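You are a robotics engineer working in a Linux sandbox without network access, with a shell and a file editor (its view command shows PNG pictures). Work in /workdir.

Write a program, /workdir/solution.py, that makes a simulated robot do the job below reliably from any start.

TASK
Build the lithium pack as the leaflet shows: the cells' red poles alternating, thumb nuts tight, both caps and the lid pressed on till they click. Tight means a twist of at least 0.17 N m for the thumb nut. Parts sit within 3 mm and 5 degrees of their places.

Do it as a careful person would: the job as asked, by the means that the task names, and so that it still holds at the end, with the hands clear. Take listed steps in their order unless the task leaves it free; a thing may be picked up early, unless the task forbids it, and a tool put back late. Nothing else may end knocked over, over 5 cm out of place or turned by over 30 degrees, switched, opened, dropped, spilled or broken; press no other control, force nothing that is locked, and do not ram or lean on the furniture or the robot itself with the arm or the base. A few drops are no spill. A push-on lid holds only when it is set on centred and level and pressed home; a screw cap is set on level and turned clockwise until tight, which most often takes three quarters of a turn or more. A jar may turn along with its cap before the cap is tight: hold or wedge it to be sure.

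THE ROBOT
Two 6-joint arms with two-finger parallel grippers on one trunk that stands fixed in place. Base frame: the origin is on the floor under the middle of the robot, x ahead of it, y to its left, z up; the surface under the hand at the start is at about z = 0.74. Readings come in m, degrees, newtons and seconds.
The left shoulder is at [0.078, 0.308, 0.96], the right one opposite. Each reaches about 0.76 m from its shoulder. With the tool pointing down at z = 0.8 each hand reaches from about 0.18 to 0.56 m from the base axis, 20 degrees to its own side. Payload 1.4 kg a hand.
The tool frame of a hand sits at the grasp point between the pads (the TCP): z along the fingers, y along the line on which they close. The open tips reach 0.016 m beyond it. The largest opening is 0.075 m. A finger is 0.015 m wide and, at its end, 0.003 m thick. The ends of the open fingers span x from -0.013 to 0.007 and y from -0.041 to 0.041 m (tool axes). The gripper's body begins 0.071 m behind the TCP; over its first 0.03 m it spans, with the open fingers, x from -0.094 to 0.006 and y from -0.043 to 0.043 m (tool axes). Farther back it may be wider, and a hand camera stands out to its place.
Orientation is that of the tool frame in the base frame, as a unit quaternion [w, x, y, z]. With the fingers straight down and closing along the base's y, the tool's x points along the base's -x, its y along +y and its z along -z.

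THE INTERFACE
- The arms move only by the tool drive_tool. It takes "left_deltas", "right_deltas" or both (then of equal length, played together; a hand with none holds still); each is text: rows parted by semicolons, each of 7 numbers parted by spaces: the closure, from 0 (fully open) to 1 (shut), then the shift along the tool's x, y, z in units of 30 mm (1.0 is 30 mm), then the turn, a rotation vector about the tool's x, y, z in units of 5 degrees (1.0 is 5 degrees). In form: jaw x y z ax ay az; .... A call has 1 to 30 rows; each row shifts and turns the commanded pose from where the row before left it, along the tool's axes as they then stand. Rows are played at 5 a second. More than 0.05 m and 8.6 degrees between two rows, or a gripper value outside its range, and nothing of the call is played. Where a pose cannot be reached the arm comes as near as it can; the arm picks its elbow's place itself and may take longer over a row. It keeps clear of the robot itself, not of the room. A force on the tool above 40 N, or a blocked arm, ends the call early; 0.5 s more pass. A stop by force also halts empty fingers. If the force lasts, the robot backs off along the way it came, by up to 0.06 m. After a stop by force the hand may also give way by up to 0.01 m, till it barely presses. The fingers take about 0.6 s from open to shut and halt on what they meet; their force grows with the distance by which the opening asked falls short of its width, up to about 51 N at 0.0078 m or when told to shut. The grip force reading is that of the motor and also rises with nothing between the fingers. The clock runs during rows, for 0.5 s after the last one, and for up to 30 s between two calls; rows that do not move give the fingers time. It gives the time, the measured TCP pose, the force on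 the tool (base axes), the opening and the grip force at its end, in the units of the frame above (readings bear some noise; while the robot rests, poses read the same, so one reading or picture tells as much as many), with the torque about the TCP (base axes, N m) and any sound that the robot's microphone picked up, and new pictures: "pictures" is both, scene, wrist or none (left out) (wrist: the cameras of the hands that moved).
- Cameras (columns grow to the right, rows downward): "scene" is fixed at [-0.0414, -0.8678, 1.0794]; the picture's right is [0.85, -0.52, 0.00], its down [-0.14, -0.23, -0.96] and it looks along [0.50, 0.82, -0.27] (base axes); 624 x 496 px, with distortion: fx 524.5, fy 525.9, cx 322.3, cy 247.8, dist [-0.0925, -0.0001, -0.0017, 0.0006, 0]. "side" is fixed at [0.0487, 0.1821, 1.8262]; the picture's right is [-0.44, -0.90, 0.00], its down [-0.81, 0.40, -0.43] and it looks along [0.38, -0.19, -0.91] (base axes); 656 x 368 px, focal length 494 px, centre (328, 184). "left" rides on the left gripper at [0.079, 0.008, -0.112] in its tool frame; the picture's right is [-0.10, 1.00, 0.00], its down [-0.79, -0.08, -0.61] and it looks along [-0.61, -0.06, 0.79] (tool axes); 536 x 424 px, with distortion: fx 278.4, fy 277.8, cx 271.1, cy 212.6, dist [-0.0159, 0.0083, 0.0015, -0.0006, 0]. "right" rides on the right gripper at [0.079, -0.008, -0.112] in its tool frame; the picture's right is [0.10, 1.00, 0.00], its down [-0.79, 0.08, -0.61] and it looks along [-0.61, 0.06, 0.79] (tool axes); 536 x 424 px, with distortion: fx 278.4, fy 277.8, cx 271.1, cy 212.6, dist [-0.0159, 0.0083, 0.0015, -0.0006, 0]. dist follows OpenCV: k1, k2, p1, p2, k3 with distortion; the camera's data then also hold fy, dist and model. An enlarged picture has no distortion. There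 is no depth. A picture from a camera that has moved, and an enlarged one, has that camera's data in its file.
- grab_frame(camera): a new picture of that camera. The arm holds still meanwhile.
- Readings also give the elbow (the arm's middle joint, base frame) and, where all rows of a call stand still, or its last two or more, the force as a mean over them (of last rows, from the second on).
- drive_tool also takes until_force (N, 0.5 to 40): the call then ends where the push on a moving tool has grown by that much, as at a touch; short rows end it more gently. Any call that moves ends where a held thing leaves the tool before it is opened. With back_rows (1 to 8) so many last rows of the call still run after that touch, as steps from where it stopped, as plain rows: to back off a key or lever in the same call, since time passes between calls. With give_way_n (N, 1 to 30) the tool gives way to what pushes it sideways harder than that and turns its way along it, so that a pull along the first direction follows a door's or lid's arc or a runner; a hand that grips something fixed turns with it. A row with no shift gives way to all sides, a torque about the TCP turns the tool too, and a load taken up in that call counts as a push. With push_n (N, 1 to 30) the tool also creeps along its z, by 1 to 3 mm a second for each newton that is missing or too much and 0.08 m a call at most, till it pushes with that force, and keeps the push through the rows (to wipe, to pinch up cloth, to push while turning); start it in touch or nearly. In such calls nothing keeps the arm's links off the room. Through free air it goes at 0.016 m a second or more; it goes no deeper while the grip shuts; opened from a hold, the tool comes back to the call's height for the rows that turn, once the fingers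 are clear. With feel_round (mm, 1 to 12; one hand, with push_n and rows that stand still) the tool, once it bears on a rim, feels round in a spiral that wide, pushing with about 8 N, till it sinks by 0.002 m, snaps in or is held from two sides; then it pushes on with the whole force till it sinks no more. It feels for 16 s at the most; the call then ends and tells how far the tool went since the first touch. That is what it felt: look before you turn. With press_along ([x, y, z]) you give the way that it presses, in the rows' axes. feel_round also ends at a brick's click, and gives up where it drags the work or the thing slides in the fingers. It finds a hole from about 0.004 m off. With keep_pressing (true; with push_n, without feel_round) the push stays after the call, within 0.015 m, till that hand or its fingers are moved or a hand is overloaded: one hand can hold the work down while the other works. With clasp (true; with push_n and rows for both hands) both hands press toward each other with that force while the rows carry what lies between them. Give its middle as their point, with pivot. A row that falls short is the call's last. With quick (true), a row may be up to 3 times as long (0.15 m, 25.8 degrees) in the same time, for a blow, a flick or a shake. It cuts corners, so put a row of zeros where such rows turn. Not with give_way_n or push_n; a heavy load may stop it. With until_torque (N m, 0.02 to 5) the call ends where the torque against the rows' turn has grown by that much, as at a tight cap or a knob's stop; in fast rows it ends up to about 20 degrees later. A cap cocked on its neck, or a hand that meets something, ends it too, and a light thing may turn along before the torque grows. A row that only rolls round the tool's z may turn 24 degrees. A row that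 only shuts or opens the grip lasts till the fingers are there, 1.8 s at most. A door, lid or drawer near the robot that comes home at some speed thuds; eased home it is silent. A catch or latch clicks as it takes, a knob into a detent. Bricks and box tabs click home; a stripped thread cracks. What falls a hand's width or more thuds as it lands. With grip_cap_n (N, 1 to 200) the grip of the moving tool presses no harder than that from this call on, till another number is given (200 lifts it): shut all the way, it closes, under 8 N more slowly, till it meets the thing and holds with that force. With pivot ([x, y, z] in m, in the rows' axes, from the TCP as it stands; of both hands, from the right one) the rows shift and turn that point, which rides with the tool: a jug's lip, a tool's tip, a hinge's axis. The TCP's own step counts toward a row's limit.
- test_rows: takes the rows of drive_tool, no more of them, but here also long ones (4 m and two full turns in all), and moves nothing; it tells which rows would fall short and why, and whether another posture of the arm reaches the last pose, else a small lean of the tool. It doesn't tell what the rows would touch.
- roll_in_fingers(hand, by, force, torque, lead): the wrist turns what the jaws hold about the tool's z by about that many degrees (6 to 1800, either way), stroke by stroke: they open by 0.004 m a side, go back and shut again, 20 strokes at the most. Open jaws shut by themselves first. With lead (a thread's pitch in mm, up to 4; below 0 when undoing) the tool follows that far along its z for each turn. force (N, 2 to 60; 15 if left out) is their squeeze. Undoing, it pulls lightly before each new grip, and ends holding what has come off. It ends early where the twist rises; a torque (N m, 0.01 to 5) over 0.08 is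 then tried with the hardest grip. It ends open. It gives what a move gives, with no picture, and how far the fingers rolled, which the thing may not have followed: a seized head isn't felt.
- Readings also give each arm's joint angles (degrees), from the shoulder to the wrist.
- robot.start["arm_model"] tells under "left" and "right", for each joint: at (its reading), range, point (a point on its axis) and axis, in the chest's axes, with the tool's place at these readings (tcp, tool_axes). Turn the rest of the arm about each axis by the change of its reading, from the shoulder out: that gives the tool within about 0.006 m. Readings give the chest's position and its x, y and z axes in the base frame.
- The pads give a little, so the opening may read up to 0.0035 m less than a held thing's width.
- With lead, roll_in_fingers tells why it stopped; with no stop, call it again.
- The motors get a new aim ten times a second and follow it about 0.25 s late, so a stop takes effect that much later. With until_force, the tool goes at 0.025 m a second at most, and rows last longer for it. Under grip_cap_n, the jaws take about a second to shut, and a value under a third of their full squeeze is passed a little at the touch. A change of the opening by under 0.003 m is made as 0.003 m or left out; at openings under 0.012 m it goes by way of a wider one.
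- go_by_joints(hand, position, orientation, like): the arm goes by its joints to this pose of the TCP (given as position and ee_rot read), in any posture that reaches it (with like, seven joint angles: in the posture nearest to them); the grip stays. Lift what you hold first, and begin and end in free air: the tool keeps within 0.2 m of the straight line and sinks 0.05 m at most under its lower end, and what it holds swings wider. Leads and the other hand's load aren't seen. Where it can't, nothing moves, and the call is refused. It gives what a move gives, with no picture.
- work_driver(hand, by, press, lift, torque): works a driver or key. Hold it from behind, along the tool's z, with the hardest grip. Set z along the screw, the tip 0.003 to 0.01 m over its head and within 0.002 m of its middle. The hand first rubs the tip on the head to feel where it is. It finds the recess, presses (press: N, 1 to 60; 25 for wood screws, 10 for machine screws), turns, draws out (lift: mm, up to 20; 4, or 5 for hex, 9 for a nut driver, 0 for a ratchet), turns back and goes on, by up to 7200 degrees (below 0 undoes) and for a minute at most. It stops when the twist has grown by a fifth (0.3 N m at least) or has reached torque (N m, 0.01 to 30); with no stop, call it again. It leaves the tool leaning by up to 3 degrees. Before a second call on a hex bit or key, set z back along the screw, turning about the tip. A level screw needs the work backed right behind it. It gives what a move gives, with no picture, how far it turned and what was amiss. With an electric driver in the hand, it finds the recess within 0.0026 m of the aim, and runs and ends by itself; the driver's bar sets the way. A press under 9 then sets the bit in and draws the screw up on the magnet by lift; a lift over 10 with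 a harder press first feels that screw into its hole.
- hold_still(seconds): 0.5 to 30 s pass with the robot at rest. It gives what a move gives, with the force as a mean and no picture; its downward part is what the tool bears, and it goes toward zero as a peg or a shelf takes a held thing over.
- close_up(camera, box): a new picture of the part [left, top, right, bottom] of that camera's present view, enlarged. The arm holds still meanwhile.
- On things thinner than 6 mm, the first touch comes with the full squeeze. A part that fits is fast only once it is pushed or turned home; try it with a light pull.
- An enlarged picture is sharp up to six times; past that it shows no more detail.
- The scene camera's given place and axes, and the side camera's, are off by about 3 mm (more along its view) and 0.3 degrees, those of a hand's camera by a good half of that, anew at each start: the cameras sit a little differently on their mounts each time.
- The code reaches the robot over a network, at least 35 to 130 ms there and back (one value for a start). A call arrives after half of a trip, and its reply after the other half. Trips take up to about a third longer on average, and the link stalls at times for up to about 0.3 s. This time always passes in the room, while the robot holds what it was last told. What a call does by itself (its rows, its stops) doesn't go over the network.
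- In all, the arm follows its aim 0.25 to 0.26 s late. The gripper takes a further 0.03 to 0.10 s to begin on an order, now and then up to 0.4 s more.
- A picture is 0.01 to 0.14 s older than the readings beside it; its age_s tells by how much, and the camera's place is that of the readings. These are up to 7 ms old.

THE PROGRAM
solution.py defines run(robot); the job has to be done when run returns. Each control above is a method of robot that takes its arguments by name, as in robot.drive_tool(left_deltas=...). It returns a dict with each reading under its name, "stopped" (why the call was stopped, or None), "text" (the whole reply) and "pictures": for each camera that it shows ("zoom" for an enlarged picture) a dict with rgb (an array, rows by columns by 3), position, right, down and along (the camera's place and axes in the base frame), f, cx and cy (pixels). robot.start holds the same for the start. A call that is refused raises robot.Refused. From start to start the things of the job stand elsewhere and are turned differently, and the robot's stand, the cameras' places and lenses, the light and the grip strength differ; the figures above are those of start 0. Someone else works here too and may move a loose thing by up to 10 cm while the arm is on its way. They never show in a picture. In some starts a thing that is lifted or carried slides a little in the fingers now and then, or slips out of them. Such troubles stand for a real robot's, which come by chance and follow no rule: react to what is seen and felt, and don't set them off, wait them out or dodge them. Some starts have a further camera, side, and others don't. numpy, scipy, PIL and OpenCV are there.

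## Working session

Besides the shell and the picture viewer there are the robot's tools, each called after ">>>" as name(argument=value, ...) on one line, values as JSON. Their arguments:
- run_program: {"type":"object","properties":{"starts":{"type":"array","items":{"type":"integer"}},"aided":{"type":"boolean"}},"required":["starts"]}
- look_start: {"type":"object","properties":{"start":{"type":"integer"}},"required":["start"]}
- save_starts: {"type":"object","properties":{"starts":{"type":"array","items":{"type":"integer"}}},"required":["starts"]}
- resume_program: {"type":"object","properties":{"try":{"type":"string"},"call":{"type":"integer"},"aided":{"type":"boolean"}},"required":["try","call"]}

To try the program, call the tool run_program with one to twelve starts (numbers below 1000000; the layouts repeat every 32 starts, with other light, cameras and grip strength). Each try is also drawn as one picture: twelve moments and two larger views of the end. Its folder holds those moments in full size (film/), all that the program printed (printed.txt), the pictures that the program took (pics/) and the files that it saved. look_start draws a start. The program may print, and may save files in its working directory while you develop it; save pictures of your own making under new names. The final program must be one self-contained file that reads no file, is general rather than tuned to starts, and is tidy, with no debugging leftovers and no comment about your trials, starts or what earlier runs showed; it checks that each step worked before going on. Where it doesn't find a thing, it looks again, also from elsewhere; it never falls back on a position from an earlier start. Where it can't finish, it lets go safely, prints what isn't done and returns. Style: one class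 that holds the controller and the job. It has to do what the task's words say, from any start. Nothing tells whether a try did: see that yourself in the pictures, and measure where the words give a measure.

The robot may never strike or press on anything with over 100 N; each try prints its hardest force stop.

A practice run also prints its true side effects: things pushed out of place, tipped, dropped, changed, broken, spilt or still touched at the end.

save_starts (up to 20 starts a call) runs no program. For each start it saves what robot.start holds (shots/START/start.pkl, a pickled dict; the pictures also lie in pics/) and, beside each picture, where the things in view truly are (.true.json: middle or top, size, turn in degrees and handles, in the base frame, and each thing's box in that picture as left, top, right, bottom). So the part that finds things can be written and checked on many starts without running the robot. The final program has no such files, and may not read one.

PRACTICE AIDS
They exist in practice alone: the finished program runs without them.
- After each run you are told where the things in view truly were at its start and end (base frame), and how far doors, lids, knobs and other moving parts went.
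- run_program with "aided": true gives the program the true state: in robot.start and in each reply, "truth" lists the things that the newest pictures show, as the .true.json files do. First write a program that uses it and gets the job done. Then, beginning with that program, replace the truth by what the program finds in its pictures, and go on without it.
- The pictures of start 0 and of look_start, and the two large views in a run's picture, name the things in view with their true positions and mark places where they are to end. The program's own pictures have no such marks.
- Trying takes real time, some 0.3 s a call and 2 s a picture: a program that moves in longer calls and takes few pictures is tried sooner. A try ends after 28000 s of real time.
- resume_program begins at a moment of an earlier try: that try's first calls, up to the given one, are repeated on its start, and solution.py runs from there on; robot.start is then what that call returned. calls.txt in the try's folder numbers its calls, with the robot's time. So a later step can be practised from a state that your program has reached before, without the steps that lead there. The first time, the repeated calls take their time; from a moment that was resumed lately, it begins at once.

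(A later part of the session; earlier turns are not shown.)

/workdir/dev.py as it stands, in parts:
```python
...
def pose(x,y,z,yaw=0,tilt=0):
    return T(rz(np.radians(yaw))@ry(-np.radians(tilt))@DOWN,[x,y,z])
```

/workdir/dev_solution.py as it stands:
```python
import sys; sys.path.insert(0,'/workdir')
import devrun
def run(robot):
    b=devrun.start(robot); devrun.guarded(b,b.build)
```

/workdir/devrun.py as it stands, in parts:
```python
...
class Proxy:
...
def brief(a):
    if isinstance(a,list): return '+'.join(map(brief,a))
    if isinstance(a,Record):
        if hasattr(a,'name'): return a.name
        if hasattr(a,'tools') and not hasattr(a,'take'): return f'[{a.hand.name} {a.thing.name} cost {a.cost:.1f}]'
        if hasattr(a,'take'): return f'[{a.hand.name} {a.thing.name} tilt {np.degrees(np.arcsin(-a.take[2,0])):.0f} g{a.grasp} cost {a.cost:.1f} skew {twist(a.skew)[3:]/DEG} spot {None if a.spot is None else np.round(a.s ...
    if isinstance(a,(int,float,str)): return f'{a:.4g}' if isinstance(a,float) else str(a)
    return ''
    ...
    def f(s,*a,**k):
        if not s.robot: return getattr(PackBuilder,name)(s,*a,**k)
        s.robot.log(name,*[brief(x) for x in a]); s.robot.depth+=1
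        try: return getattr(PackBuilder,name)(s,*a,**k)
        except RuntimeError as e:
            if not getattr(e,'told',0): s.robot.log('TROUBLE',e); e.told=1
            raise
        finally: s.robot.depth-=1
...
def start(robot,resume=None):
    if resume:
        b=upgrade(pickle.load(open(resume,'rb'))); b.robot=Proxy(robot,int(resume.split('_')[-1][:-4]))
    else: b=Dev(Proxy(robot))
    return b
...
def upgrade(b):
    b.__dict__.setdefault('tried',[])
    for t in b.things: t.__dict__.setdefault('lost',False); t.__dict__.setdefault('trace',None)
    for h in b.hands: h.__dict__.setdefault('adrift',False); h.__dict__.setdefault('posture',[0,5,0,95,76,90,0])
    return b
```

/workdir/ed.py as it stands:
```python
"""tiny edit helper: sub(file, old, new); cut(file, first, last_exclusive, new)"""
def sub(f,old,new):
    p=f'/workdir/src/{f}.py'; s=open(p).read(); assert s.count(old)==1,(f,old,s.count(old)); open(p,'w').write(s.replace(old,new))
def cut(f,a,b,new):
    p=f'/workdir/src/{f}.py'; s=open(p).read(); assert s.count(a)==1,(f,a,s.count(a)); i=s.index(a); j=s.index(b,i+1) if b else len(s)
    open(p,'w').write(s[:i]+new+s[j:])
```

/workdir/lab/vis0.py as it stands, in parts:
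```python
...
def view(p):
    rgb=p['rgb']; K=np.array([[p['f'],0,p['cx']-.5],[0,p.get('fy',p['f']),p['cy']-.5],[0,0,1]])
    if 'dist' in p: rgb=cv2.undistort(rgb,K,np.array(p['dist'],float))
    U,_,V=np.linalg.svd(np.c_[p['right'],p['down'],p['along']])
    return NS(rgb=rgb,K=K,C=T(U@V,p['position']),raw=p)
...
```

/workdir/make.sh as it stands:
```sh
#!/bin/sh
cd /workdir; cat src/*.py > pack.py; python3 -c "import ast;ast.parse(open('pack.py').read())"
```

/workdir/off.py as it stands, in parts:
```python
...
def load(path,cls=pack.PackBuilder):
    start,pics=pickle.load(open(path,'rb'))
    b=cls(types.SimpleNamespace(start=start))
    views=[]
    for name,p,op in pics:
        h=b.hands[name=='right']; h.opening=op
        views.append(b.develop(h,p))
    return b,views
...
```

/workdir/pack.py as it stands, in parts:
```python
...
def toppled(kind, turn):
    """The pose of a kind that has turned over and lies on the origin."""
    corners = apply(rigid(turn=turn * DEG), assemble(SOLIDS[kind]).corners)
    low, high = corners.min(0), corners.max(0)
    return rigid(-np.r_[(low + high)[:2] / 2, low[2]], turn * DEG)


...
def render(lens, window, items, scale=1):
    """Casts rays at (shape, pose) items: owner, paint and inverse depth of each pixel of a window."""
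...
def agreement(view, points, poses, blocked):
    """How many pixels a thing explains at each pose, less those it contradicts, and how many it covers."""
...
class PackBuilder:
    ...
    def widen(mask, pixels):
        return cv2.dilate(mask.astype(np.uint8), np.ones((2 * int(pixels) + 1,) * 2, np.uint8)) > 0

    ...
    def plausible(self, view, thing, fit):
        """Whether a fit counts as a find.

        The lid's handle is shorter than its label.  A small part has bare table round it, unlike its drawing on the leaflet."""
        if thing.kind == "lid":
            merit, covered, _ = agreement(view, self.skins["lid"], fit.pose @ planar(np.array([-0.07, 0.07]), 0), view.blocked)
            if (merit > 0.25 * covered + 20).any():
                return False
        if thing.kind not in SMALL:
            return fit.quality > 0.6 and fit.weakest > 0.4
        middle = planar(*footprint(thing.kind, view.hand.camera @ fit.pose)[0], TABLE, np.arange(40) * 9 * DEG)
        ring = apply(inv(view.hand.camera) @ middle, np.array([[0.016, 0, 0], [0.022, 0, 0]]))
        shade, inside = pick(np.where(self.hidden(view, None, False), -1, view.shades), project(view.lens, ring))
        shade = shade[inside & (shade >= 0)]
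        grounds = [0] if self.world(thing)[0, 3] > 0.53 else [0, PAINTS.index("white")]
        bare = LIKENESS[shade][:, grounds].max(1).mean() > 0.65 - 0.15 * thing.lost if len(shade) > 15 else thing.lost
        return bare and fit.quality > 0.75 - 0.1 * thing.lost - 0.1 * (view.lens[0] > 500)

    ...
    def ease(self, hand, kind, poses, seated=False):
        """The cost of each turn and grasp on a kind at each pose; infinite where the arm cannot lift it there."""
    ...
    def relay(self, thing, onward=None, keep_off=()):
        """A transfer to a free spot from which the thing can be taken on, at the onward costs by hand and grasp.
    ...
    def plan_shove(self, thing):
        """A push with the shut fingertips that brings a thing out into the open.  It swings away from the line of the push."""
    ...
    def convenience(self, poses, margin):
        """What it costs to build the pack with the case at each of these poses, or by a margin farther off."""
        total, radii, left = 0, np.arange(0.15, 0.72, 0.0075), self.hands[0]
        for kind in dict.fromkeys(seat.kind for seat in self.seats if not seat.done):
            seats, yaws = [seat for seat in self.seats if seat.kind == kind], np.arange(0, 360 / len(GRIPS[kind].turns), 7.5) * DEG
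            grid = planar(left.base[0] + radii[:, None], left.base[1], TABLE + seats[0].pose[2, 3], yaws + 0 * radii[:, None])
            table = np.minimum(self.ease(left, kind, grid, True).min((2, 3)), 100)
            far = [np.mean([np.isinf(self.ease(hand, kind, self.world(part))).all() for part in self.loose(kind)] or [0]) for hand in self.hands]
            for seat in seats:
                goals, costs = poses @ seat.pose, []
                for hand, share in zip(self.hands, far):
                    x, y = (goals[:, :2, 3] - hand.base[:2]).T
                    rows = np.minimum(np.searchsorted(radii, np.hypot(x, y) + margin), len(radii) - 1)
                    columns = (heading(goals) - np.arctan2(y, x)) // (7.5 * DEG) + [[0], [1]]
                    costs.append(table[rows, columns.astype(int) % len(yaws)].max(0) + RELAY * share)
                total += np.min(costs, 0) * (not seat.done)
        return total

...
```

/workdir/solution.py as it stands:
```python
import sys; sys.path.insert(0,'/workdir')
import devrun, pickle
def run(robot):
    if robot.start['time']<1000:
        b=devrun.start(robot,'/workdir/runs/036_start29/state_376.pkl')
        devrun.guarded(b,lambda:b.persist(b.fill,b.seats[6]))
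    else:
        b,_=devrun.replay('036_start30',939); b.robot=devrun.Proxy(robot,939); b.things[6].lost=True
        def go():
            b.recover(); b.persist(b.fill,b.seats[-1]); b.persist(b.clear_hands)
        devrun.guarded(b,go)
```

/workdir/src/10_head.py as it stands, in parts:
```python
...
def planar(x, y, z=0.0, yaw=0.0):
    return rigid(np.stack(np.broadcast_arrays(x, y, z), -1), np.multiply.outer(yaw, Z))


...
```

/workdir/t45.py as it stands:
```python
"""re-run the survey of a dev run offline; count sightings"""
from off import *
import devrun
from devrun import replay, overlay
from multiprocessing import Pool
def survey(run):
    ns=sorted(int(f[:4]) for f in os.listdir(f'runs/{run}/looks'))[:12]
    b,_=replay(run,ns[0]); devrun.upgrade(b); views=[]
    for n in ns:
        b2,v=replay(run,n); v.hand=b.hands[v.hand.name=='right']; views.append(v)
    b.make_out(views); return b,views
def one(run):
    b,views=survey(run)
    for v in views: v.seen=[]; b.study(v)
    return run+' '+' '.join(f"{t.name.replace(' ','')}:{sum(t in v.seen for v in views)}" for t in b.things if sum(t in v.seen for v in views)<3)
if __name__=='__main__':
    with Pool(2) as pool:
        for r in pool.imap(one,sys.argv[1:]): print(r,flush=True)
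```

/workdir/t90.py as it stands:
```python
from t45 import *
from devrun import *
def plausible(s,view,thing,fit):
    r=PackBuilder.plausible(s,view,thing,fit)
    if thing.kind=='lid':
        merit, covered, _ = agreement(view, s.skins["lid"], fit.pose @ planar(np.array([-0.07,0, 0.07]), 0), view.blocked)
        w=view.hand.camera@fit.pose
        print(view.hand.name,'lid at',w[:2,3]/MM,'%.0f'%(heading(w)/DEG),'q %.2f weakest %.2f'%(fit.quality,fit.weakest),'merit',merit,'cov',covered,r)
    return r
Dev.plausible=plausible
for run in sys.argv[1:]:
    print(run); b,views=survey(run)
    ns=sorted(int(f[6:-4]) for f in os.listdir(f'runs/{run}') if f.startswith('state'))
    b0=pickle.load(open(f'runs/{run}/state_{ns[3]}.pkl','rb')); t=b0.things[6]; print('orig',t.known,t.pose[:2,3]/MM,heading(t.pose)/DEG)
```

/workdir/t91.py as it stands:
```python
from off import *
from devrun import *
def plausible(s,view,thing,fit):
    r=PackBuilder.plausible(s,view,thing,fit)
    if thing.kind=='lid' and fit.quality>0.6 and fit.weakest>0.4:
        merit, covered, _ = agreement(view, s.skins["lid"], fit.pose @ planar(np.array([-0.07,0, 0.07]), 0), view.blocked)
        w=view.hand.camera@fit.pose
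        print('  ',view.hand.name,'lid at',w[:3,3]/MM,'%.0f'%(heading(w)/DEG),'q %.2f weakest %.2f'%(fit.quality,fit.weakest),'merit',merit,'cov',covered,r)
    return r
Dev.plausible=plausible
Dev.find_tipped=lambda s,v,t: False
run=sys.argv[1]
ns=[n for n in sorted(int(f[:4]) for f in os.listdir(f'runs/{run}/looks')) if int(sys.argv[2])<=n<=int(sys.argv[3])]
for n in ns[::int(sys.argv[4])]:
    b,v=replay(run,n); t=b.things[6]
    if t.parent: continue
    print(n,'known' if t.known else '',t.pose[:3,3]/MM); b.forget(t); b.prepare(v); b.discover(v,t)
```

```bash
cd /workdir; sed -n 255,336p src/60_class.py; cat src/40_picture.py; cat src/30_shapes.py | sed -n 1,197p
```

```text
                slope = marks.normals * view.lens[:2] / seen[:, 2:]
                slope = np.c_[slope, -(slope * seen[:, :2]).sum(1) / seen[:, 2]] @ pose[:3, :3]
                slope = np.c_[slope, np.cross(marks.points, slope)]
                weight = found / (1 + (error * 5 / reach)**2) / (reach / 6)**2 * min(1, 16 / max(found.sum(), 1))
                information = slope.T @ (slope * weight[:, None])
                pull = information @ step + slope.T @ (weight * error)
                step = spread @ solve(np.eye(6) + information @ spread, pull)
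        close = found & (abs(error) < 0.9 + 0.2 * MM * view.lens[0] / seen[:, 2])
        telling = np.square(slope[:, :3] / norm(slope[:, :3], axis=1)[:, None]) * marks.sharp[:, None]
        fit = Record(pose=guess @ motion(step), information=information, pull=pull, count=marks.sharp.sum(),
                     length=len(np.unique(project(view.lens, seen[marks.sharp]) // 8, axis=0)),
                     quality=close[marks.sharp].mean(), weakest=((close @ telling + 1) / (telling.sum(0) + 1)).min())
        return blurred(fit, scatter(0.1, 0.1, 0.15, 0.15, 0.15, 0.1))

    def hidden(self, view, thing, in_front, paints=range(len(PAINTS))):
        """The pixels that the gripper and the other things' paints take up (all of them, or just those before the thing)."""
        others = self.others(thing) + [self.body]
        first = [thing] + self.riders(thing) if in_front else []
        scene = render(view.lens, view.whole, self.items(view, first + others), 0.5)
        taken = self.widen((scene.owner >= len(first)) & np.isin(scene.paint, paints), 1).repeat(2, 0).repeat(2, 1)
        return view.blocked | taken[:view.whole[1][1], :view.whole[1][0]]

    def track(self, view, thing):
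        """Looks for a known thing where it should be, then round about.  True if seen, None if out of view."""
        guess, rows = self.foresee(view.hand, thing)
        spread, points = rows @ self.covariance @ rows.T, self.surface(thing, self.riders(thing))
        _, covered, whole = agreement(view, points, guess, view.blocked)
        if covered < 0.15 * whole or covered < 60 or guess[2, 3] > 0.7:
            return None
        held, done = thing.parent in self.hands, [seat.done for seat in self.seats if seat.part is thing]
        slack = own_axes(self.world(thing), SLIDE if held else JOG if thing.parent else PUSH)
        rim, best = norm(points[:, :2], axis=1).max(), Record(merit=0.36)
        for added, doubt, sunk in ([(0 * slack, 0, 0)] + [(slack, 0.12, 5 * MM)] * (held or not all(done))
                                   + [(slack, 0.12, 0)] * (not any(done)) + [(9 * slack, 0.2, 0)] * held):
            if best.merit > (0.75 if sunk else 0.5):
                break
            wide, steps = 3 * spread + free_motions(thing.kind, 0.01 * slack + MISFIT + added), [np.r_[-sunk * self.world(thing)[2, :3], 0, 0, 0]]
            reach = 2 * np.sqrt(np.diag(wide) @ np.repeat([1, rim**2], 3) / 2) * view.lens[0] / guess[2, 3]
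            if reach > 12 and not sunk:
                hidden = self.hidden(view, thing, True)
                steps.append(best_step(lambda steps: agreement(view, points, guess @ motion(steps), hidden)[0], wide))
            fits = [fit for fit in (self.align(view, thing, guess, wide, step, min(reach, 9)) for step in steps) if fit and fit.count >= 10]
            if not fits and not doubt:
                return None
            best = max([best] + [Record(merit=min(fit.weakest, fit.quality - 0.09) - doubt, fit=fit, added=added) for fit in fits],
                       key=attrgetter("merit"))
        if not hasattr(best, "fit"):
            _, covered, whole = agreement(view, points, guess, self.hidden(view, thing, True))
            return False if covered > 0.5 * whole and guess[2, 3] < 0.5 else None
        surprise = solve(np.eye(6) + best.fit.information @ spread, best.fit.pull)
        if surprise @ spread @ surprise > 30:
            self.loosen(thing, best.added if best.added.any() else slack)
        elif held and thing.kind in ROUND:
            depth = np.r_[0.04 * inv(guess)[:3, 3], 0, 0, 0]
            best.fit = blurred(best.fit, np.outer(depth, depth) + scatter(0, 0, 0, 4, 4, 0))
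        self.correct(rows, best.fit)
        view.seen.append(thing)
        return True

    def register(self, view):
        """Where the camera's place is in doubt, finds it roughly by all the things that stand."""
        things = [thing for thing in self.others() if thing.parent not in self.hands]
        sights = [(agreement(view, self.skins[t.kind], self.foresee(view.hand, t)[0], view.blocked)[1], t) for t in things]
        sights = [t for covered, t in sorted(sights, key=lambda sight: -sight[0]) if covered > 50]
        if len(sights) > 1:
            guess, rows = self.foresee(view.hand, sights[0])
            spread, points = rows @ self.covariance @ rows.T, self.surface(sights[0], sights[1:])
            if np.trace(spread[:3, :3]) > (5 * MM)**2:
                step = best_step(lambda steps: agreement(view, points, guess @ motion(steps), view.blocked)[0], 2 * spread, 700)
                information = inv(scatter(4, 4, 4, 1.5, 1.5, 1.5))
                self.correct(rows, Record(information=information, pull=information @ step))

    def register_pack(self, view):
        """Finds a pack that was pushed.  As its bays look alike, it also tries the places whole bays away."""
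        guess, points = self.foresee(view.hand, self.case)[0], self.surface(self.case, self.riders(self.case))[::2]

        def merit(poses):
            return agreement(view, points, guess @ poses, view.blocked)[0] * np.exp(-norm(poses[..., :3, 3], axis=-1) / 0.3)

        found = motion(best_step(lambda steps: merit(motion(steps)), scatter(40, 40, 0, 0, 0, 15), 1500))
        found = [pose @ motion(best_step(lambda steps: merit(pose @ motion(steps)), PUSH / 2, 100))
                 for pose in [np.eye(4), *found @ planar(np.array([0, -50, 50, -100, 100]) * MM, 0)]]
# ---------------------------------------------------------------- pictures

def project(lens, points):
    return points[..., :2] / np.maximum(points[..., 2:], 1e-3) * lens[:2] + lens[2:]


def pick(image, pixels):
    """An image's values at the nearest pixels, and which of them lie inside it."""
    column, row = np.moveaxis(np.rint(np.clip(pixels, -9, 9999)).astype(np.int32), -1, 0)
    height, width = image.shape[:2]
    inside = (column >= 0) & (column < width) & (row >= 0) & (row < height)
    return image[np.clip(row, 0, height - 1), np.clip(column, 0, width - 1)], inside


def render(lens, window, items, scale=1):
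    """Casts rays at (shape, pose) items: owner, paint and inverse depth of each pixel of a window."""
    lens, (low, high) = lens * scale, np.ceil(np.multiply(window, scale)).astype(int)
    size = tuple(high - low)[::-1]
    scene = Record(low=low, scale=scale, owner=np.full(size, -1, np.int8), paint=np.zeros(size, np.int8), near=np.zeros(size, np.float32))
    columns, rows = (((np.arange(low[k], high[k]) - lens[2 + k]) / lens[k]).astype(np.float32) for k in (0, 1))
    for number, (shape, pose) in enumerate(items):
        pixels = np.clip(project(lens, apply(pose, shape.corners)) - low, -1, 9999)
        starts = np.maximum(np.minimum.reduceat(pixels, shape.first).astype(int), 0)
        ends = np.minimum(np.maximum.reduceat(pixels, shape.first).astype(int) + 1, high - low)
        for k in np.flatnonzero((ends > starts).all(1)):
            solid, (x0, y0), (x1, y1) = shape.solids[k], starts[k], ends[k]
            normals = solid.normals @ pose[:3, :3].T
            offsets = solid.offsets + normals @ pose[:3, 3] + 1e-9
            slopes = (normals / offsets[:, None]).astype(np.float32)[..., None, None]
            near = slopes[:, 0] * columns[x0:x1] + (slopes[:, 1] * rows[y0:y1, None] + slopes[:, 2])
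            enter, leave = near[offsets < 0].min(0, initial=1e3), near[offsets > 0].max(0, initial=0)
            box = np.s_[y0:y1, x0:x1]
            hit = (enter >= leave) & (enter > scene.near[box])
            scene.near[box][hit], scene.owner[box][hit], scene.paint[box][hit] = enter[hit], number, solid.paint
    return scene


def outline(view, shape, pose, scene, blocked, reach):
    """Points on a shape's visible edges, with their normals in the picture and the paints on both sides.

    The shape is the scene's first item.  A point is sharp where the paint changes across it."""
    facing = shape.normals @ inv(pose)[:3, 3] > shape.offsets
    left, right = facing[shape.edges[:, 2]], facing[shape.edges[:, 3]]
    crease = (shape.normals[shape.edges[:, 2]] * shape.normals[shape.edges[:, 3]]).sum(1) < 0.85
    edges = shape.edges[(left != right) | (left & crease)]
    pixels = project(view.lens, apply(pose, shape.corners))
    along = pixels[edges[:, 1]] - pixels[edges[:, 0]]
    length = norm(along, axis=1) + 1e-9
    counts = np.clip(np.rint(length / 5), 1, 100).astype(int) * (length > 1)
    which = np.repeat(np.arange(len(edges)), counts)
    share = ((np.arange(len(which)) - np.repeat(np.cumsum(counts) - counts, counts) + 0.5) / counts[which])[:, None]
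    points = shape.corners[edges[which, 0]] * (1 - share) + shape.corners[edges[which, 1]] * share
    normals = along[which, ::-1] * [-1, 1] / length[which, None]
    seen = apply(pose, points)
    pixels = project(view.lens, seen)[:, None]
    across = (pixels + SIDES[:, None] * max(1, reach / 8) * normals[:, None]) * scene.scale - scene.low
    beside = pixels * scene.scale - scene.low + [[-1.1], [1.1]] * normals[:, None]
    paints, inside = pick(scene.paint, across)
    sharp = np.ptp(pick(scene.paint, beside)[0], axis=1) > 0
    keep = (inside.all(1) & (pick(scene.owner, beside)[0] == 0).any(1) & (sharp | (np.ptp(paints[:, 2:6], axis=1) == 0))
            & (pick(scene.near, beside)[0].min(1) * (seen[:, 2] * (1 - 1.5 / scene.scale / view.lens[0]) - 0.4 * MM) < 1)
            & ~pick(blocked, pixels + [[-reach - 1], [0], [reach + 1]] * normals[:, None])[0].any(1))
    return Record(points=points[keep], normals=normals[keep], paints=paints[keep], sharp=sharp[keep])


SIDES = np.array([-4.3, -3.3, -2.3, -1.3, 1.3, 2.3, 3.3, 4.3])
NEARNESS = np.array([0.15, 0.25, 0.3, 0.3])


def find_edges(view, marks, pose, reach):
    """Where the picture's edge lies along each normal (pixels), and whether one was found.

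    The paints choose the edge, and the steepest change of colour near it gives its exact place."""
    pixels, normals = project(view.lens, apply(pose, marks.points))[:, None], marks.normals[:, None]
    step = max(1, reach / 8)
    half = int(np.ceil(reach / step))
    profile = pick(view.shades, pixels + np.arange(-half - 4, half + 5)[:, None] * step * normals)[0]
    profile = profile[:, np.arange(2 * half + 1)[:, None] + np.rint(SIDES).astype(int) + 4]
    likeness = LIKENESS[profile, marks.paints[:, None]]
    inner = np.maximum(marks.paints[:, 3], marks.paints[:, 4])[:, None, None]
    likeness = np.where(marks.paints[:, None] == 0, (likeness + 1 - LIKENESS[profile, inner]) / 2, likeness)
    merit = (likeness[..., :4] @ NEARNESS) * (likeness[..., 4:] @ NEARNESS[::-1]) * (1 - np.linspace(-0.5, 0.5, 2 * half + 1)**2)
    chosen = marks.sharp & (merit.max(1) > 0.25)
    found, shift = chosen | (reach < 4), chosen * (merit.argmax(1) - half) * step
    fine = np.arange(-4, 4.1, 0.5)
    line = pixels + (shift[:, None] + fine * step)[..., None] * normals
    colours = sum(cv2.remap(view.rgb, (line + side * normals[..., ::-1] * [1, -1]).astype(np.float32), None,
                            cv2.INTER_LINEAR, borderMode=cv2.BORDER_REPLICATE) for side in (-1.5, -0.5, 0.5, 1.5)) / 4
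    slope, fine = norm(colours[:, 2:] - colours[:, :-2], axis=2), fine[1:-1]
    row, peak = np.arange(len(slope)), (slope * np.exp(-fine**2 / 12))[:, 1:-1].argmax(1) + 1
    for _ in range(2):
        peak = np.clip(peak + np.sign(slope[row, peak + 1] - slope[row, peak - 1]).astype(int)
                       * (slope[row, peak] < np.maximum(slope[row, peak + 1], slope[row, peak - 1])), 1, len(fine) - 2)
    before, top, after = slope[row, peak - 1], slope[row, peak], slope[row, peak + 1]
    found &= (top >= before) & (top >= after) & (top > np.where(marks.sharp, 9, 4))
    shift = shift + step * (fine[peak] + 0.25 * (before - after) / np.minimum(before - 2 * top + after, -1e-6))
    return shift + (pixels * normals).sum((1, 2)), found


def agreement(view, points, poses, blocked):
    """How many pixels a thing explains at each pose, less those it contradicts, and how many it covers."""
    seen = apply(poses, points[:, :3])
    eyes = -(poses[..., None, :3, 3] @ poses[..., :3, :3])[..., 0, :]
    facing = np.maximum(eyes @ points[:, 3:6].T - (points[:, :3] * points[:, 3:6]).sum(1), 0)
    shade, inside = pick(np.where(blocked, -1, view.shades), project(view.lens, seen))
    area = facing * points[:, 6] * view.lens[0]**2 / np.maximum(seen[..., 2], 0.03)**3
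    covered = area * (inside & (shade >= 0))
    return (covered * (LIKENESS[shade, points[:, 7].astype(int)] - 0.4)).sum(-1), covered.sum(-1), area.sum(-1)


def blurred(fit, spread):
    """A fit whose own error has a further covariance."""
    blur = inv(np.eye(6) + fit.information @ spread)
    return Record(**vars(fit) | {"information": blur @ fit.information, "pull": blur @ fit.pull})


def best_step(merit, spread, count=500):
    """The small motion of most merit, by ever narrower random sampling within a covariance."""
    dice = np.random.default_rng(0)
    values, vectors = np.linalg.eigh(spread)
    basis, best = vectors * np.sqrt(np.maximum(values, 0)), np.zeros((1, 6))
    for width in (1, 0.35, 0.15, 0.07, 0.03):
        tries = np.vstack([best, best[dice.integers(len(best), size=count)] + width * dice.normal(size=(count, 6))])
        scores = merit(tries @ basis.T)
        best, count = tries[np.argsort(-scores + 0.004 * abs(scores) * np.square(tries).sum(1))[:12]], 160
    return basis @ best[0]


# ---------------------------------------------------------------- shapes (mm; origin under the middle)

def prism(low, high, paint):
    """A convex solid between two polygons: corners, face planes, and edges with their two faces."""
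    corners, n = np.vstack([low, high]) * MM, len(low)
    i, j = np.arange(n), np.roll(np.arange(n), -1)
    normals = np.vstack([np.cross(corners[j + n] - corners[i], corners[i + n] - corners[j]),
                         np.cross(corners[i], corners[j]).sum(0), np.cross(corners[i + n], corners[j + n]).sum(0)])
    middles = np.vstack([(corners[i] + corners[j] + corners[i + n] + corners[j + n]) / 4, corners[0], corners[n]])
    normals *= (np.sign(((middles - corners.mean(0)) * normals).sum(1)) / norm(normals, axis=1))[:, None]
    edges = np.vstack([np.c_[i, j, i, 0 * i + n], np.c_[i + n, j + n, i, 0 * i + n + 1], np.c_[j, j + n, j, i]])
    facets = np.vstack([np.c_[i, j, j + n, i], np.c_[i, j + n, i + n, i], np.c_[0 * i, i, j, 0 * i + n],
                        np.c_[0 * i + n, i + n, j + n, 0 * i + n + 1]])
    return Record(corners=corners, normals=normals, offsets=(middles * normals).sum(1), edges=edges,
                  facets=facets, paint=PAINTS.index(paint))


def rectangle(x0, x1, y0, y1, z):
    return np.array([(x0, y0, z), (x1, y0, z), (x1, y1, z), (x0, y1, z)])


def block(dx, dy, z0, z1, paint, x=0, y=0, taper=0):
    return prism(*(rectangle(x - dx / 2 + t, x + dx / 2 - t, y - dy / 2 + t, y + dy / 2 - t, z)
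                   for z, t in ((z0, 0), (z1, taper))), paint)


def drum(width, z0, z1, paint, x=0, y=0, taper=0, sides=24):
    angle = np.arange(sides) * 2 * np.pi / sides
    return prism(*(np.c_[x + r * np.cos(angle), y + r * np.sin(angle), 0 * angle + z]
                   for z, r in ((z0, width / 2), (z1, width / 2 - taper))), paint)


def assemble(solids):
    """Joins solids into one shape, so that all its corners and edges are handled at once."""
    first = np.cumsum([0] + [len(s.corners) for s in solids])
    faces = np.cumsum([0] + [len(s.normals) for s in solids])
    return Record(solids=solids, first=first[:-1], corners=np.vstack([s.corners for s in solids]),
                  normals=np.vstack([s.normals for s in solids]), offsets=np.concatenate([s.offsets for s in solids]),
                  edges=np.vstack([s.edges + [c, c, f, f] for s, c, f in zip(solids, first, faces)]))


def skin(solids, count=90):
    """Points spread over the outer surface, as rows of place, normal, area and paint."""
    dice, rows = np.random.default_rng(0), []
    for paint in {s.paint for s in solids}:
        mine = [s for s in solids if s.paint == paint]
        facets = np.vstack([s.corners[s.facets[:, :3]] for s in mine])
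        normals = np.vstack([s.normals[s.facets[:, 3]] for s in mine])
        areas = norm(np.cross(facets[:, 1] - facets[:, 0], facets[:, 2] - facets[:, 0]), axis=1) / 2
        tries = 20 * count
        pick = dice.choice(len(areas), tries, p=areas / areas.sum())
        points = (dice.dirichlet(np.ones(3), tries)[..., None] * facets[pick]).sum(1)
        off = points + 0.6 * MM * normals[pick]
        outer = np.flatnonzero(~np.any([(off @ s.normals.T < s.offsets).all(1) for s in solids], 0))
        area = areas.sum() * len(outer) / tries
        kept = outer[:int(np.clip(area / 1e-4, count / 3, 3 * count)) if len(solids) > 4 else 2 * count]
        rows.append(np.c_[points[kept], normals[pick[kept]], np.full((len(kept), 2), [area / len(kept), paint])])
    return np.vstack(rows)


def case_solids():
    solids = [block(188, 90, 4, 5, "dark")]
    for side in (-1, 1):
        for dx, dy, x, y in ((195.2, 4, 0, side * 46.6), (4, 89.2, side * 95.6, 0)):
            solids += [block(dx, dy, 1.2, 67, "dark", x, y), block(dx, dy, 67, 68, "dark", x, y, taper=1)]
        solids += [block(203, 3.9, 54, 57.5, "dark", 0, side * 50.55), block(3.9, 97.2, 54, 57.5, "dark", side * 99.55)]
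        for x in BAYS:
            solids += [block(37, 4.1, 3, 66.7, "dark", x, side * 42.55), block(37, 4.1, 66.7, 68, "dark", x, side * 42.55, 1.3)]
    for k, x in enumerate(BAYS):
        solids += [block(30, 0.5, 17.7, 45.7, ("red", "dark")[k % 2], x, -48.85), block(16.6, 0.1, 29.7, 33.7, "white", x, -49.15)]
        solids += [block(4, 0.1, 23.4, 40, "white", x, -49.16)] * (k % 2 == 0)
    return solids


def cell_solids():
    solids = [block(36, 80, 1.5, 100, "blue"), block(32, 75.6, 100, 100.5, "white")]
    for side, paint in ((-1, "red"), (1, "dark")):
        solids += [block(29.6, 26.7, 100.5, 102.5, paint, 0, side * 24.5), drum(17, 102.5, 105, "white", 0, side * 25),
                   drum(6, 105, 115, "white", 0, side * 25, sides=12)]
    return solids


def spacer_solids():
    """Only the outer vents have edges, lest a fit settle one vent off."""
    vents = [block(8, 5.7, 62, 62.05, "dark", 0, y) for y in range(-36, 37, 9)]
    for vent in vents[1:-1]:
        vent.edges = vent.edges[:0]
    return [block(12, 88, 0, 62, "yellow")] + vents


def cap_solids(paint):
    return [drum(7.4, 0, 0.05, "hole", sides=16), drum(22, 0.8, 18.5, paint), drum(22, 18.5, 21, paint, taper=1), drum(20, 21, 22, paint, taper=2.5)]


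def gripper_solids(opening):
    """The fingers and the part of the body that the hand camera sees."""
    half, solids = opening / MM / 2, []
    for side in (-1, 1):
        cuts = [rectangle(back, front, side * (half + inner), side * (half + outer), z) for back, front, inner, outer, z in
                ((-7, 5.2, 0.4, 3.25, 15.65), (-30.7, 5.7, 1.15, 7.5, -11), (-73.7, 6, 4.9, 26.6, -58))]
        solids += [prism(cuts[0], cuts[1], "dark"), prism(cuts[1], cuts[2], "dark")]
    return solids + [block(106, max(2 * half + 52, 96), -125, -57, "dark", -45)]


BAYS = (-75, -25, 25, 75)
SOLIDS = {
    "case": case_solids(),
    "cell": cell_solids(),
    "rack": [block(168, 100, 0.5, 8, "brown")] + [block(6, 96, 8, 20, "brown", x + dx) for x in (-55, 0, 55) for dx in (-10, 10)],
    "lid": [block(79.4, 14.4, 87.3, 111, "green")],
    "tipped lid": [block(79.4, 23.7, 46.3, 60.7, "green", 0, 99), block(189, 15.6, 107, 107.4, "green", 0, 11)],
    "spacer": spacer_solids(),
    "bar": [block(72.4, 20.3, 0.5, 2, "brown"), block(17, 20.5, 2, 12.5, "orange"), block(17, 20.5, 12.5, 14, "orange", taper=1.5)]
    + [drum(7, 2, 2.05, "table", x, sides=16) for x in (-25, 25)],
    "nut": [drum(15, 1, 13, "yellow"), drum(21.5, 13, 24, "yellow")],
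    "red cap": cap_solids("red"),
    "black cap": cap_solids("dark"),
    "body": [block(330, 900, 785, 836, "dark")],
}
# How a kind is first spotted: its telling paints, the place of that patch and the patch's radius.
SIGNS = {"case": ("dark", (0, 0, 40), 50), "cell": ("red", (0, -24.5, 102.5), 14), "rack": ("yellow", (0, 0, 50), 50),
         "lid": ("green", (0, 0, 100), 22), "spacer": ("yellow", (0, 0, 35), 30), "bar": ("orange", (0, 0, 10), 10),
         "nut": ("yellow", (0, 0, 16), 11), "red cap": ("red", (0, 0, 12), 11), "black cap": ("dark", (0, 0, 12), 11),
         "tipped lid": ("green", (0, 99, 54), 22)}
LOST_SIGNS = SIGNS | {"cell": ("blue", (0, 0, 50), 40), "bar": ("orange brown", (0, 0, 7), 16)}
# What stands in the way of a hand: boxes of length, width, foot, top, x and y.
BOXES = {
    "case": [(203, 12, 0, 68, 0, y) for y in (-46.5, 46.5)] + [(8, 105, 0, 68, x, 0) for x in (-97.5, 97.5)],
    "cell": [(36, 80, 0, 104, 0, 0)] + [(6, 6, 104, 115, 0, y) for y in (-25, 25)],
    "rack": [(168, 100, 0, 20, 0, 0)],
    "lid": [(205, 107, 0, 87, 0, 0), (80, 14, 87, 111, 0, 0)],
    "tipped lid": [(205, 87, 0, 107, 0, 43.5), (80, 24, 46, 61, 0, 99)],
    "spacer": [(12, 88, 0, 62, 0, 0)],
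    "bar": [(72, 20, 0, 2, 0, 0), (17, 20, 2, 14, 0, 0)],
    "nut": [(20, 20, 0, 24, 0, 0)],
    "red cap": [(20, 20, 0, 22, 0, 0)],
    "black cap": [(20, 20, 0, 22, 0, 0)],
    "pack": [(203, 105, 0, 68, 0, 0), (186, 80, 68, 135, 0, 0)],
    "body": [(340, 920, 530, 856, 0, 0), (120, 120, 700, 1700, 0, 0)] + [(120, 120, 800, 1400, 60, y) for y in (-300, 300)],
}
# How high a fallen part lies on other things; on the case it is the lid.
DECKS = {"rack": 10, "cell": 105, "lid": 87, "case": 66}
ROUND = ("nut", "red cap", "black cap")
SMALL = ROUND + ("bar",)
TOPPLING = SMALL + ("spacer", "cell", "lid")


def free_motions(kind, spread):
    """A covariance without a round kind's turn about its own axis, which makes no difference."""
    free = np.r_[np.ones(5), kind not in ROUND]
    return spread * np.outer(free, free)


def hand_balls(opening):
    """The hand as balls in the tool frame, like the camera's SIGHT: rows of centre and radius."""
    half, balls = opening / MM / 2, []
    for z, back, thick in ((14, -7, 3.5), (8, -12, 4), (0, -19, 5), (-10, -28, 7), (-22, -39, 12), (-36, -52, 17), (-52, -68, 24)):
        for x in np.linspace(6 - thick / 2, back + thick / 2, 3 if z > -5 else 4):
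            balls += [(x, side * (half + thick / 2), z, thick / 2) for side in (-1, 1)]
    balls += [(x, side * (half + out + more), z, radius) for x, out, z, radius in ((-72, 8, -50, 7), (-88, 10, -55, 6))
              for side in (-1, 1) for more in (0, 11)]
    wide = max(half + 12, 32)
    balls += [(x, y, -80, 16) for x in (-80, -55, -30, -8) for y in np.linspace(-wide, wide, 4)]
    balls += [(-44, 0, z, 36) for z in (-115, -150, -185)] + [(x, 0, -125, 8) for x in (10, 30, 50, 70)] + [(90, 0, -122, 20)]
    return np.array(balls) * MM


CORE = np.array([[0, 0, 0.008, 0]])
WRIST = np.array([(0, 0, 0, 42), (55, 0, -70, 34), (80, 0, -70, 34)]) * MM
SIGHT = np.linspace((0.079, 0, -0.112, 0.004), (0.012, 0, -0.002, 0.004), 12)


def box_points(boxes):
    """A held thing as points along the edges of its boxes."""
    points = []
    for dx, dy, z0, z1, x, y in boxes:
        steps = [np.linspace(a, b, int((b - a) / 25) + 2) for a, b in ((x - dx / 2, x + dx / 2), (y - dy / 2, y + dy / 2), (z0, z1))]
        points += [p for p in product(*steps) if sum(v in (s[0], s[-1]) for v, s in zip(p, steps)) >= 2]
    return np.array(points) * MM


BOUNDS = {kind: np.percentile(box_points(boxes), (0, 100), 0) for kind, boxes in BOXES.items()}


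def footprint(kind, poses):
    """The middle and the half edges of the box round a kind, seen from above."""
    low, high = BOUNDS[kind]
    return apply(poses, (low + high)[None] / 2)[..., 0, :2], poses[..., :2, :3] * (high - low) / 2


def apart(kind, poses, other_kind, other_pose):
    """The gap between two footprints; below zero where they overlap."""
    (middle, edges), (other_middle, other_edges) = footprint(kind, poses), footprint(other_kind, other_pose)
    ways = np.concatenate(np.broadcast_arrays(poses[..., :2, :3], other_pose[:2, :3]), -1)
    edges = np.concatenate(np.broadcast_arrays(edges, other_edges), -1)
    gaps = abs((middle - other_middle)[..., None, :] @ ways)[..., 0, :] - abs(np.swapaxes(edges, -1, -2) @ ways).sum(-2)
    return np.where(norm(ways, axis=-2) > 0.5, gaps, -np.inf).max(-1)
```

```bash
cd /workdir; python3 - <<'E'
s=open('t91.py').read()
s=s.replace("view.blocked)\n        w=","view.blocked|s.widen(render(view.lens,view.whole,[(s.shapes['lid'],fit.pose)]).owner==0,2))\n        w=")
s=s.replace("'merit',merit,'cov',covered,r)","'share',np.round(100*merit/(covered+80)),'cov',covered,r)")
open('t91.py','w').write(s)
s=open('t90.py').read()
s=s.replace("view.blocked)\n        w=","view.blocked|s.widen(render(view.lens,view.whole,[(s.shapes['lid'],fit.pose)]).owner==0,2))\n        w=")
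s=s.replace("'merit',merit,'cov',covered,r)","'share',np.round(100*merit/(covered+80)),'cov',covered,r)")
open('t90.py','w').write(s)
E
python3 t91.py 036_start30 915 1000 1 2>&1 | grep lid; echo;  python3 t91.py 036_start31 1125 1200 1 | grep lid; python3 t90.py 035_start18 | grep "q 0.8"
```

```text
   right lid at [ 673.5 -583.4  738.7] -149 q 0.61 weakest 0.55 share [-32.   0.   7.] cov [1992.8    0.  1112.3] True
   right lid at [ 618.  -423.9  739.8] -100 q 0.70 weakest 0.65 share [-36.   0. -27.] cov [27968.9     0.    377.8] False
   right lid at [ 545.4 -472.6  739.5] -13 q 0.84 weakest 0.84 share [ 53.   0. -37.] cov [4446.4    0.  2269.2] False
   right lid at [ 542.1 -473.7  740.9] -13 q 0.87 weakest 0.46 share [ 46.   0. -36.] cov [2451.7    0.  1085.1] False
   right lid at [ 509.1 -466.1  741.2] -13 q 0.99 weakest 0.86 share [ 0.  0. 20.] cov [   0.     0.  1648.2] False
   right lid at [ 501.9 -464.5  741. ] -13 q 0.98 weakest 0.86 share [ 0.  0. 31.] cov [   0.     0.  1782.9] False
   right lid at [ 495.7 -463.3  740. ] -13 q 0.97 weakest 0.65 share [ 0.  0. 29.] cov [   0.    0. 1884.] False
   right lid at [ 496.5 -463.2  740. ] -13 q 0.97 weakest 0.65 share [ 0.  0. 32.] cov [   0.     0.  1870.6] False
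   right lid at [ 497.2 -463.2  739.8] -13 q 0.97 weakest 0.65 share [ 0.  0. 30.] cov [   0.     0.  1857.4] False
   right lid at [ 497.3 -463.2  739.9] -13 q 0.98 weakest 0.77 share [ 0.  0. 30.] cov [   0.     0.  1855.6] False
   right lid at [ 478.4 -462.2  739.6] -13 q 0.97 weakest 0.57 share [ 0.  0. 28.] cov [   0.     0.  1613.9] False
   right lid at [ 478.5 -462.2  739.6] -13 q 0.96 weakest 0.46 share [ 0.  0. 31.] cov [   0.     0.  1609.8] False
   right lid at [ 475.8 -461.6  739.6] -13 q 0.97 weakest 0.58 share [ 0.  0. 37.] cov [   0.     0.  1686.3] False
   right lid at [ 475.9 -461.6  739.6] -13 q 0.97 weakest 0.57 share [ 0.  0. 37.] cov [   0.    0. 1685.] False
   right lid at [ 541.1 -472.8  740.4] -13 q 0.75 weakest 0.41 share [ 53.   0. -35.] cov [4279.     0.   664.6] False
   right lid at [ 502.2 -464.2  740.4] -13 q 0.92 weakest 0.71 share [37.  0.  9.] cov [4966.2    0.  1069. ] False
   right lid at [ 448.4 -452.3  740.5] -13 q 0.96 weakest 0.54 share [ 0.  0. 54.] cov [   0.     0.  1914.8] False
   right lid at [ 541.2 -472.8  740.4] -13 q 0.75 weakest 0.41 share [ 51.   0. -35.] cov [4273.9    0.   663.7] False
   right lid at [ 448.5 -452.3  740.5] -13 q 0.96 weakest 0.54 share [ 0.  0. 56.] cov [   0.    0. 1912.] False
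   right lid at [ 528.6 -470.5  740.4] -12 q 0.87 weakest 0.51 share [ 50.   0. -33.] cov [5904.5    0.   460.4] False
   right lid at [ 452.5 -453.7  740.6] -12 q 0.93 weakest 0.44 share [ 0.  0. 57.] cov [   0.    0. 1914.] False
   right lid at [ 443.6 -451.7  740.6] -12 q 0.96 weakest 0.85 share [ 0.  0. 56.] cov [   0.     0.  2143.5] False
   right lid at [ 534.9 -472.5  740.1] -13 q 0.80 weakest 0.69 share [ 49.   0. -23.] cov [6017.7    0.   114.1] False
   right lid at [ 440.3 -451.5  740.3] -12 q 0.99 weakest 0.87 share [ 0.  0. 57.] cov [   0.     0.  2290.2] False
   right lid at [ 440.3 -451.5  740.3] -12 q 0.99 weakest 0.87 share [ 0.  0. 57.] cov [   0.     0.  2291.2] False
   right lid at [ 439.8 -451.6  739.5] -13 q 0.98 weakest 0.75 share [ 0.  0. 56.] cov [   0.    0. 2234.] False
   right lid at [ 431.1 -449.6  739.5] 167 q 0.97 weakest 0.61 share [57.  0.  0.] cov [2559.3    0.     0. ] False

   right lid at [ 619.2 -373.3  740.6] -81 q 0.97 weakest 0.96 share [-18.   0. -29.] cov [5256.1    0.   455.6] False
   right lid at [ 619.2 -373.3  740.6] -81 q 0.98 weakest 0.98 share [-18.   0. -29.] cov [5241.5    0.   455.5] False
   right lid at [ 619.3 -373.4  740.5] -81 q 0.97 weakest 0.96 share [-18.   0. -29.] cov [5226.2    0.   455.5] False
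   right lid at [ 623.  -373.9  740.7] -81 q 0.88 weakest 0.87 share [-35.   0. -23.] cov [26133.8     0.    120.7] False
   right lid at [ 624.1 -375.4  741.3] -82 q 0.80 weakest 0.63 share [-32.   0. -21.] cov [23570.4     0.    108.2] False
   right lid at [ 624.3 -374.4  741.5] -81 q 0.79 weakest 0.64 share [-26.   0. -18.] cov [20557.8     0.     82.6] False
   right lid at [ 605.8 -374.7  740.7] -81 q 1.00 weakest 1.00 share [-36.   0. -31.] cov [2598.3    0.  4891.5] True
   right lid at [ 609.3 -371.6  739. ] -81 q 0.97 weakest 0.96 share [-35.   0. -29.] cov [2982.1    0.   440.6] False
   right lid at [ 609.3 -371.7  738.9] -81 q 0.97 weakest 0.96 share [-35.   0. -29.] cov [2973.7    0.   440.7] False
   right lid at [ 609.3 -371.6  738.9] -81 q 0.98 weakest 0.98 share [-35.   0. -29.] cov [2751.3    0.   440.5] False
   right lid at [ 612.4 -373.   740.7] -81 q 0.95 weakest 0.94 share [-24.   0. -28.] cov [5872.8    0.   421.8] False
   right lid at [ 612.4 -373.1  740.7] -81 q 0.95 weakest 0.94 share [-23.   0. -28.] cov [5853.1    0.   423.2] False
   right lid at [ 612.5 -372.3  740.4] -81 q 0.94 weakest 0.93 share [-31.   0. -27.] cov [16467.      0.    219.2] False
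   right lid at [ 612.5 -372.6  740.3] -81 q 0.93 weakest 0.91 share [-31.   0. -28.] cov [16184.5     0.    219.3] False
   right lid at [ 608.2 -457.3  738.9] -125 q 0.65 weakest 0.64 share [-34.   0. -31.] cov [3545.    0.  895.] True
   right lid at [ 579.6 -348.1  739.6] 63 q 0.67 weakest 0.56 share [-26.   0. -26.] cov [14488.9     0.    179.5] False
   right lid at [ 575.8 -358.6  740.4] 64 q 0.99 weakest 0.93 share [-18.   0. -27.] cov [18473.      0.    208.8] False
   right lid at [ 577.6 -359.2  739.7] 64 q 0.94 weakest 0.54 share [-36.   0. -35.] cov [2118.    0.  867.] True
   right lid at [ 577.2 -357.8  739.4] 64 q 1.00 weakest 1.00 share [-36.   0. -34.] cov [4314.7    0.   763.2] True
right lid at [ 672.  -392.3] -178 q 0.83 weakest 0.82 share [-8.  0. -5.] cov [ 33.9   0.  935.7] False
```

```bash
cd /workdir; python3 - <<'E'
from ed import *
sub('60_class','''            merit, covered, _ = agreement(view, self.skins["lid"], fit.pose @ planar(np.array([-0.07, 0.07]), 0), view.blocked)
            if (merit > 0.25 * covered + 20).any():
''','''            handle = self.widen(render(view.lens, view.whole, [(self.shapes["lid"], fit.pose)]).owner == 0, 2)
            merit, covered, _ = agreement(view, self.skins["lid"], fit.pose @ planar(np.array([-0.07, 0.07]), 0), view.blocked | handle)
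            if (merit > 0.1 * covered + 20).any():
''')
E
./make.sh; python3 t45.py 035_start18 035_start17 036_start24 036_start25; cp dev_solution.py solution.py
```

```text
035_start18 
035_start17 lid6:1
036_start24 lid6:2
036_start25 
```

```bash
cd /workdir; python3 - <<'E'
from ed import *
sub('75_plan','table = np.minimum(self.ease(left, kind, grid, True).min((2, 3)), 100)','table = np.minimum([self.ease(left, kind, row, True).min((1, 2)) for row in grid], 100)')
E
./make.sh; python3 t92.py; cat > t93.py <<'E'
import tracemalloc,glob
from off import *
from devrun import *
def peak(name,f):
    tracemalloc.start(); t0=time.process_time(); r=f(); print(name,'%.0f MB'%(tracemalloc.get_traced_memory()[1]/1e6),'%.1f s'%(time.process_time()-t0),brief(r)); tracemalloc.stop()
for run in ('035_start18','036_start28'):
    b=upgrade(pickle.load(open(sorted(glob.glob(f'runs/{run}/state_*.pkl'),key=lambda f:int(f.split('_')[-1][:-4]))[0],'rb')))
    peak('plan_case',b.plan_case)
    for k in (2,6,7,10,13,19):
        if b.things[k].known: peak('relay '+b.things[k].name,lambda:b.relay(b.things[k]))
    peak('shove',lambda:b.plan_shove(b.things[6]))
    b.things[2].pose=b.things[2].pose@toppled('cell',90*X)
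    peak('relay toppled',lambda:b.relay(b.things[2]))
E
python3 t93.py
```

```text
(124.4921875, 99.203125)
(124.4921875, 99.58984375)
(184.9140625, 97.32421875) 4.492410808
(202.97265625, 97.61328125) 0.6153095860000004
(202.97265625, 105.1171875) 0.12087566600000077
(202.97265625, 112.421875) 0.5334411450000003
(202.97265625, 109.0390625) 0.6998689700000007
plan_case 93 MB 6.0 s [left case 0 tilt 0 g3 cost 0.0 skew [0. 0. 0.] spot [0.387, 0.157]]
relay cell 2 107 MB 0.9 s [left cell 2 tilt 0 g34 cost 5.0 skew [0. 0. 0.] spot [0.475, 0.277]]
relay lid 6 8 MB 0.3 s [right lid 6 tilt 40 g4 cost 10.6 skew [0. 0. 0.] spot [0.567, -0.395]]
relay spacer 7 69 MB 0.6 s [left spacer 7 tilt 30 g4 cost 8.6 skew [0. 0. 0.] spot [0.529, 0.374]]
relay bar 10 82 MB 1.0 s [left bar 10 tilt 0 g1 cost 6.5 skew [0. 0. 0.] spot [0.365, 0.015]]
relay nut 13 76 MB 1.0 s [right nut 13 tilt 0 g1 cost 5.1 skew [0. 0. 0.] spot [0.473, -0.086]]
relay red cap 19 69 MB 0.9 s [right red cap 19 tilt 0 g1 cost 5.2 skew [0. 0. 0.] spot [0.52, -0.147]]
shove 30 MB 0.3 s 
relay toppled 235 MB 1.3 s [left cell 2 tilt -90 g72 cost 16.0 skew [0. 0. 0.] spot [0.43, 0.272]]
plan_case 84 MB 5.6 s [left case 0 tilt 0 g0 cost 0.0 skew [0. 0. 0.] spot [0.282, 0.043]]
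relay cell 2 107 MB 1.0 s [left cell 2 tilt 0 g1 cost 5.1 skew [0. 0. 0.] spot [0.242, 0.3]]
relay lid 6 8 MB 0.3 s [right lid 6 tilt 0 g0 cost 7.1 skew [0. 0. 0.] spot [0.29, -0.396]]
relay spacer 7 69 MB 0.7 s [left spacer 7 tilt 0 g1 cost 5.7 skew [0. 0. 0.] spot [0.384, 0.325]]
relay bar 10 82 MB 1.2 s [left bar 10 tilt 0 g1 cost 32.1 skew [  0.   0. -20.] spot [0.206, 0.044]]
relay nut 13 13 MB 0.1 s 
relay red cap 19 69 MB 0.8 s [right red cap 19 tilt 0 g1 cost 5.1 skew [0. 0. 0.] spot [0.424, -0.337]]
shove 29 MB 4.8 s [right lid 6 cost 5.0]
relay toppled 213 MB 1.2 s [left cell 2 tilt -90 g72 cost 17.4 skew [0. 0. 0.] spot [0.266, 0.291]]
```

```bash
cd /workdir; rm -rf src_v6; cp -r src src_v6; cp dev_solution.py solution.py
```

```text
(no output)
```

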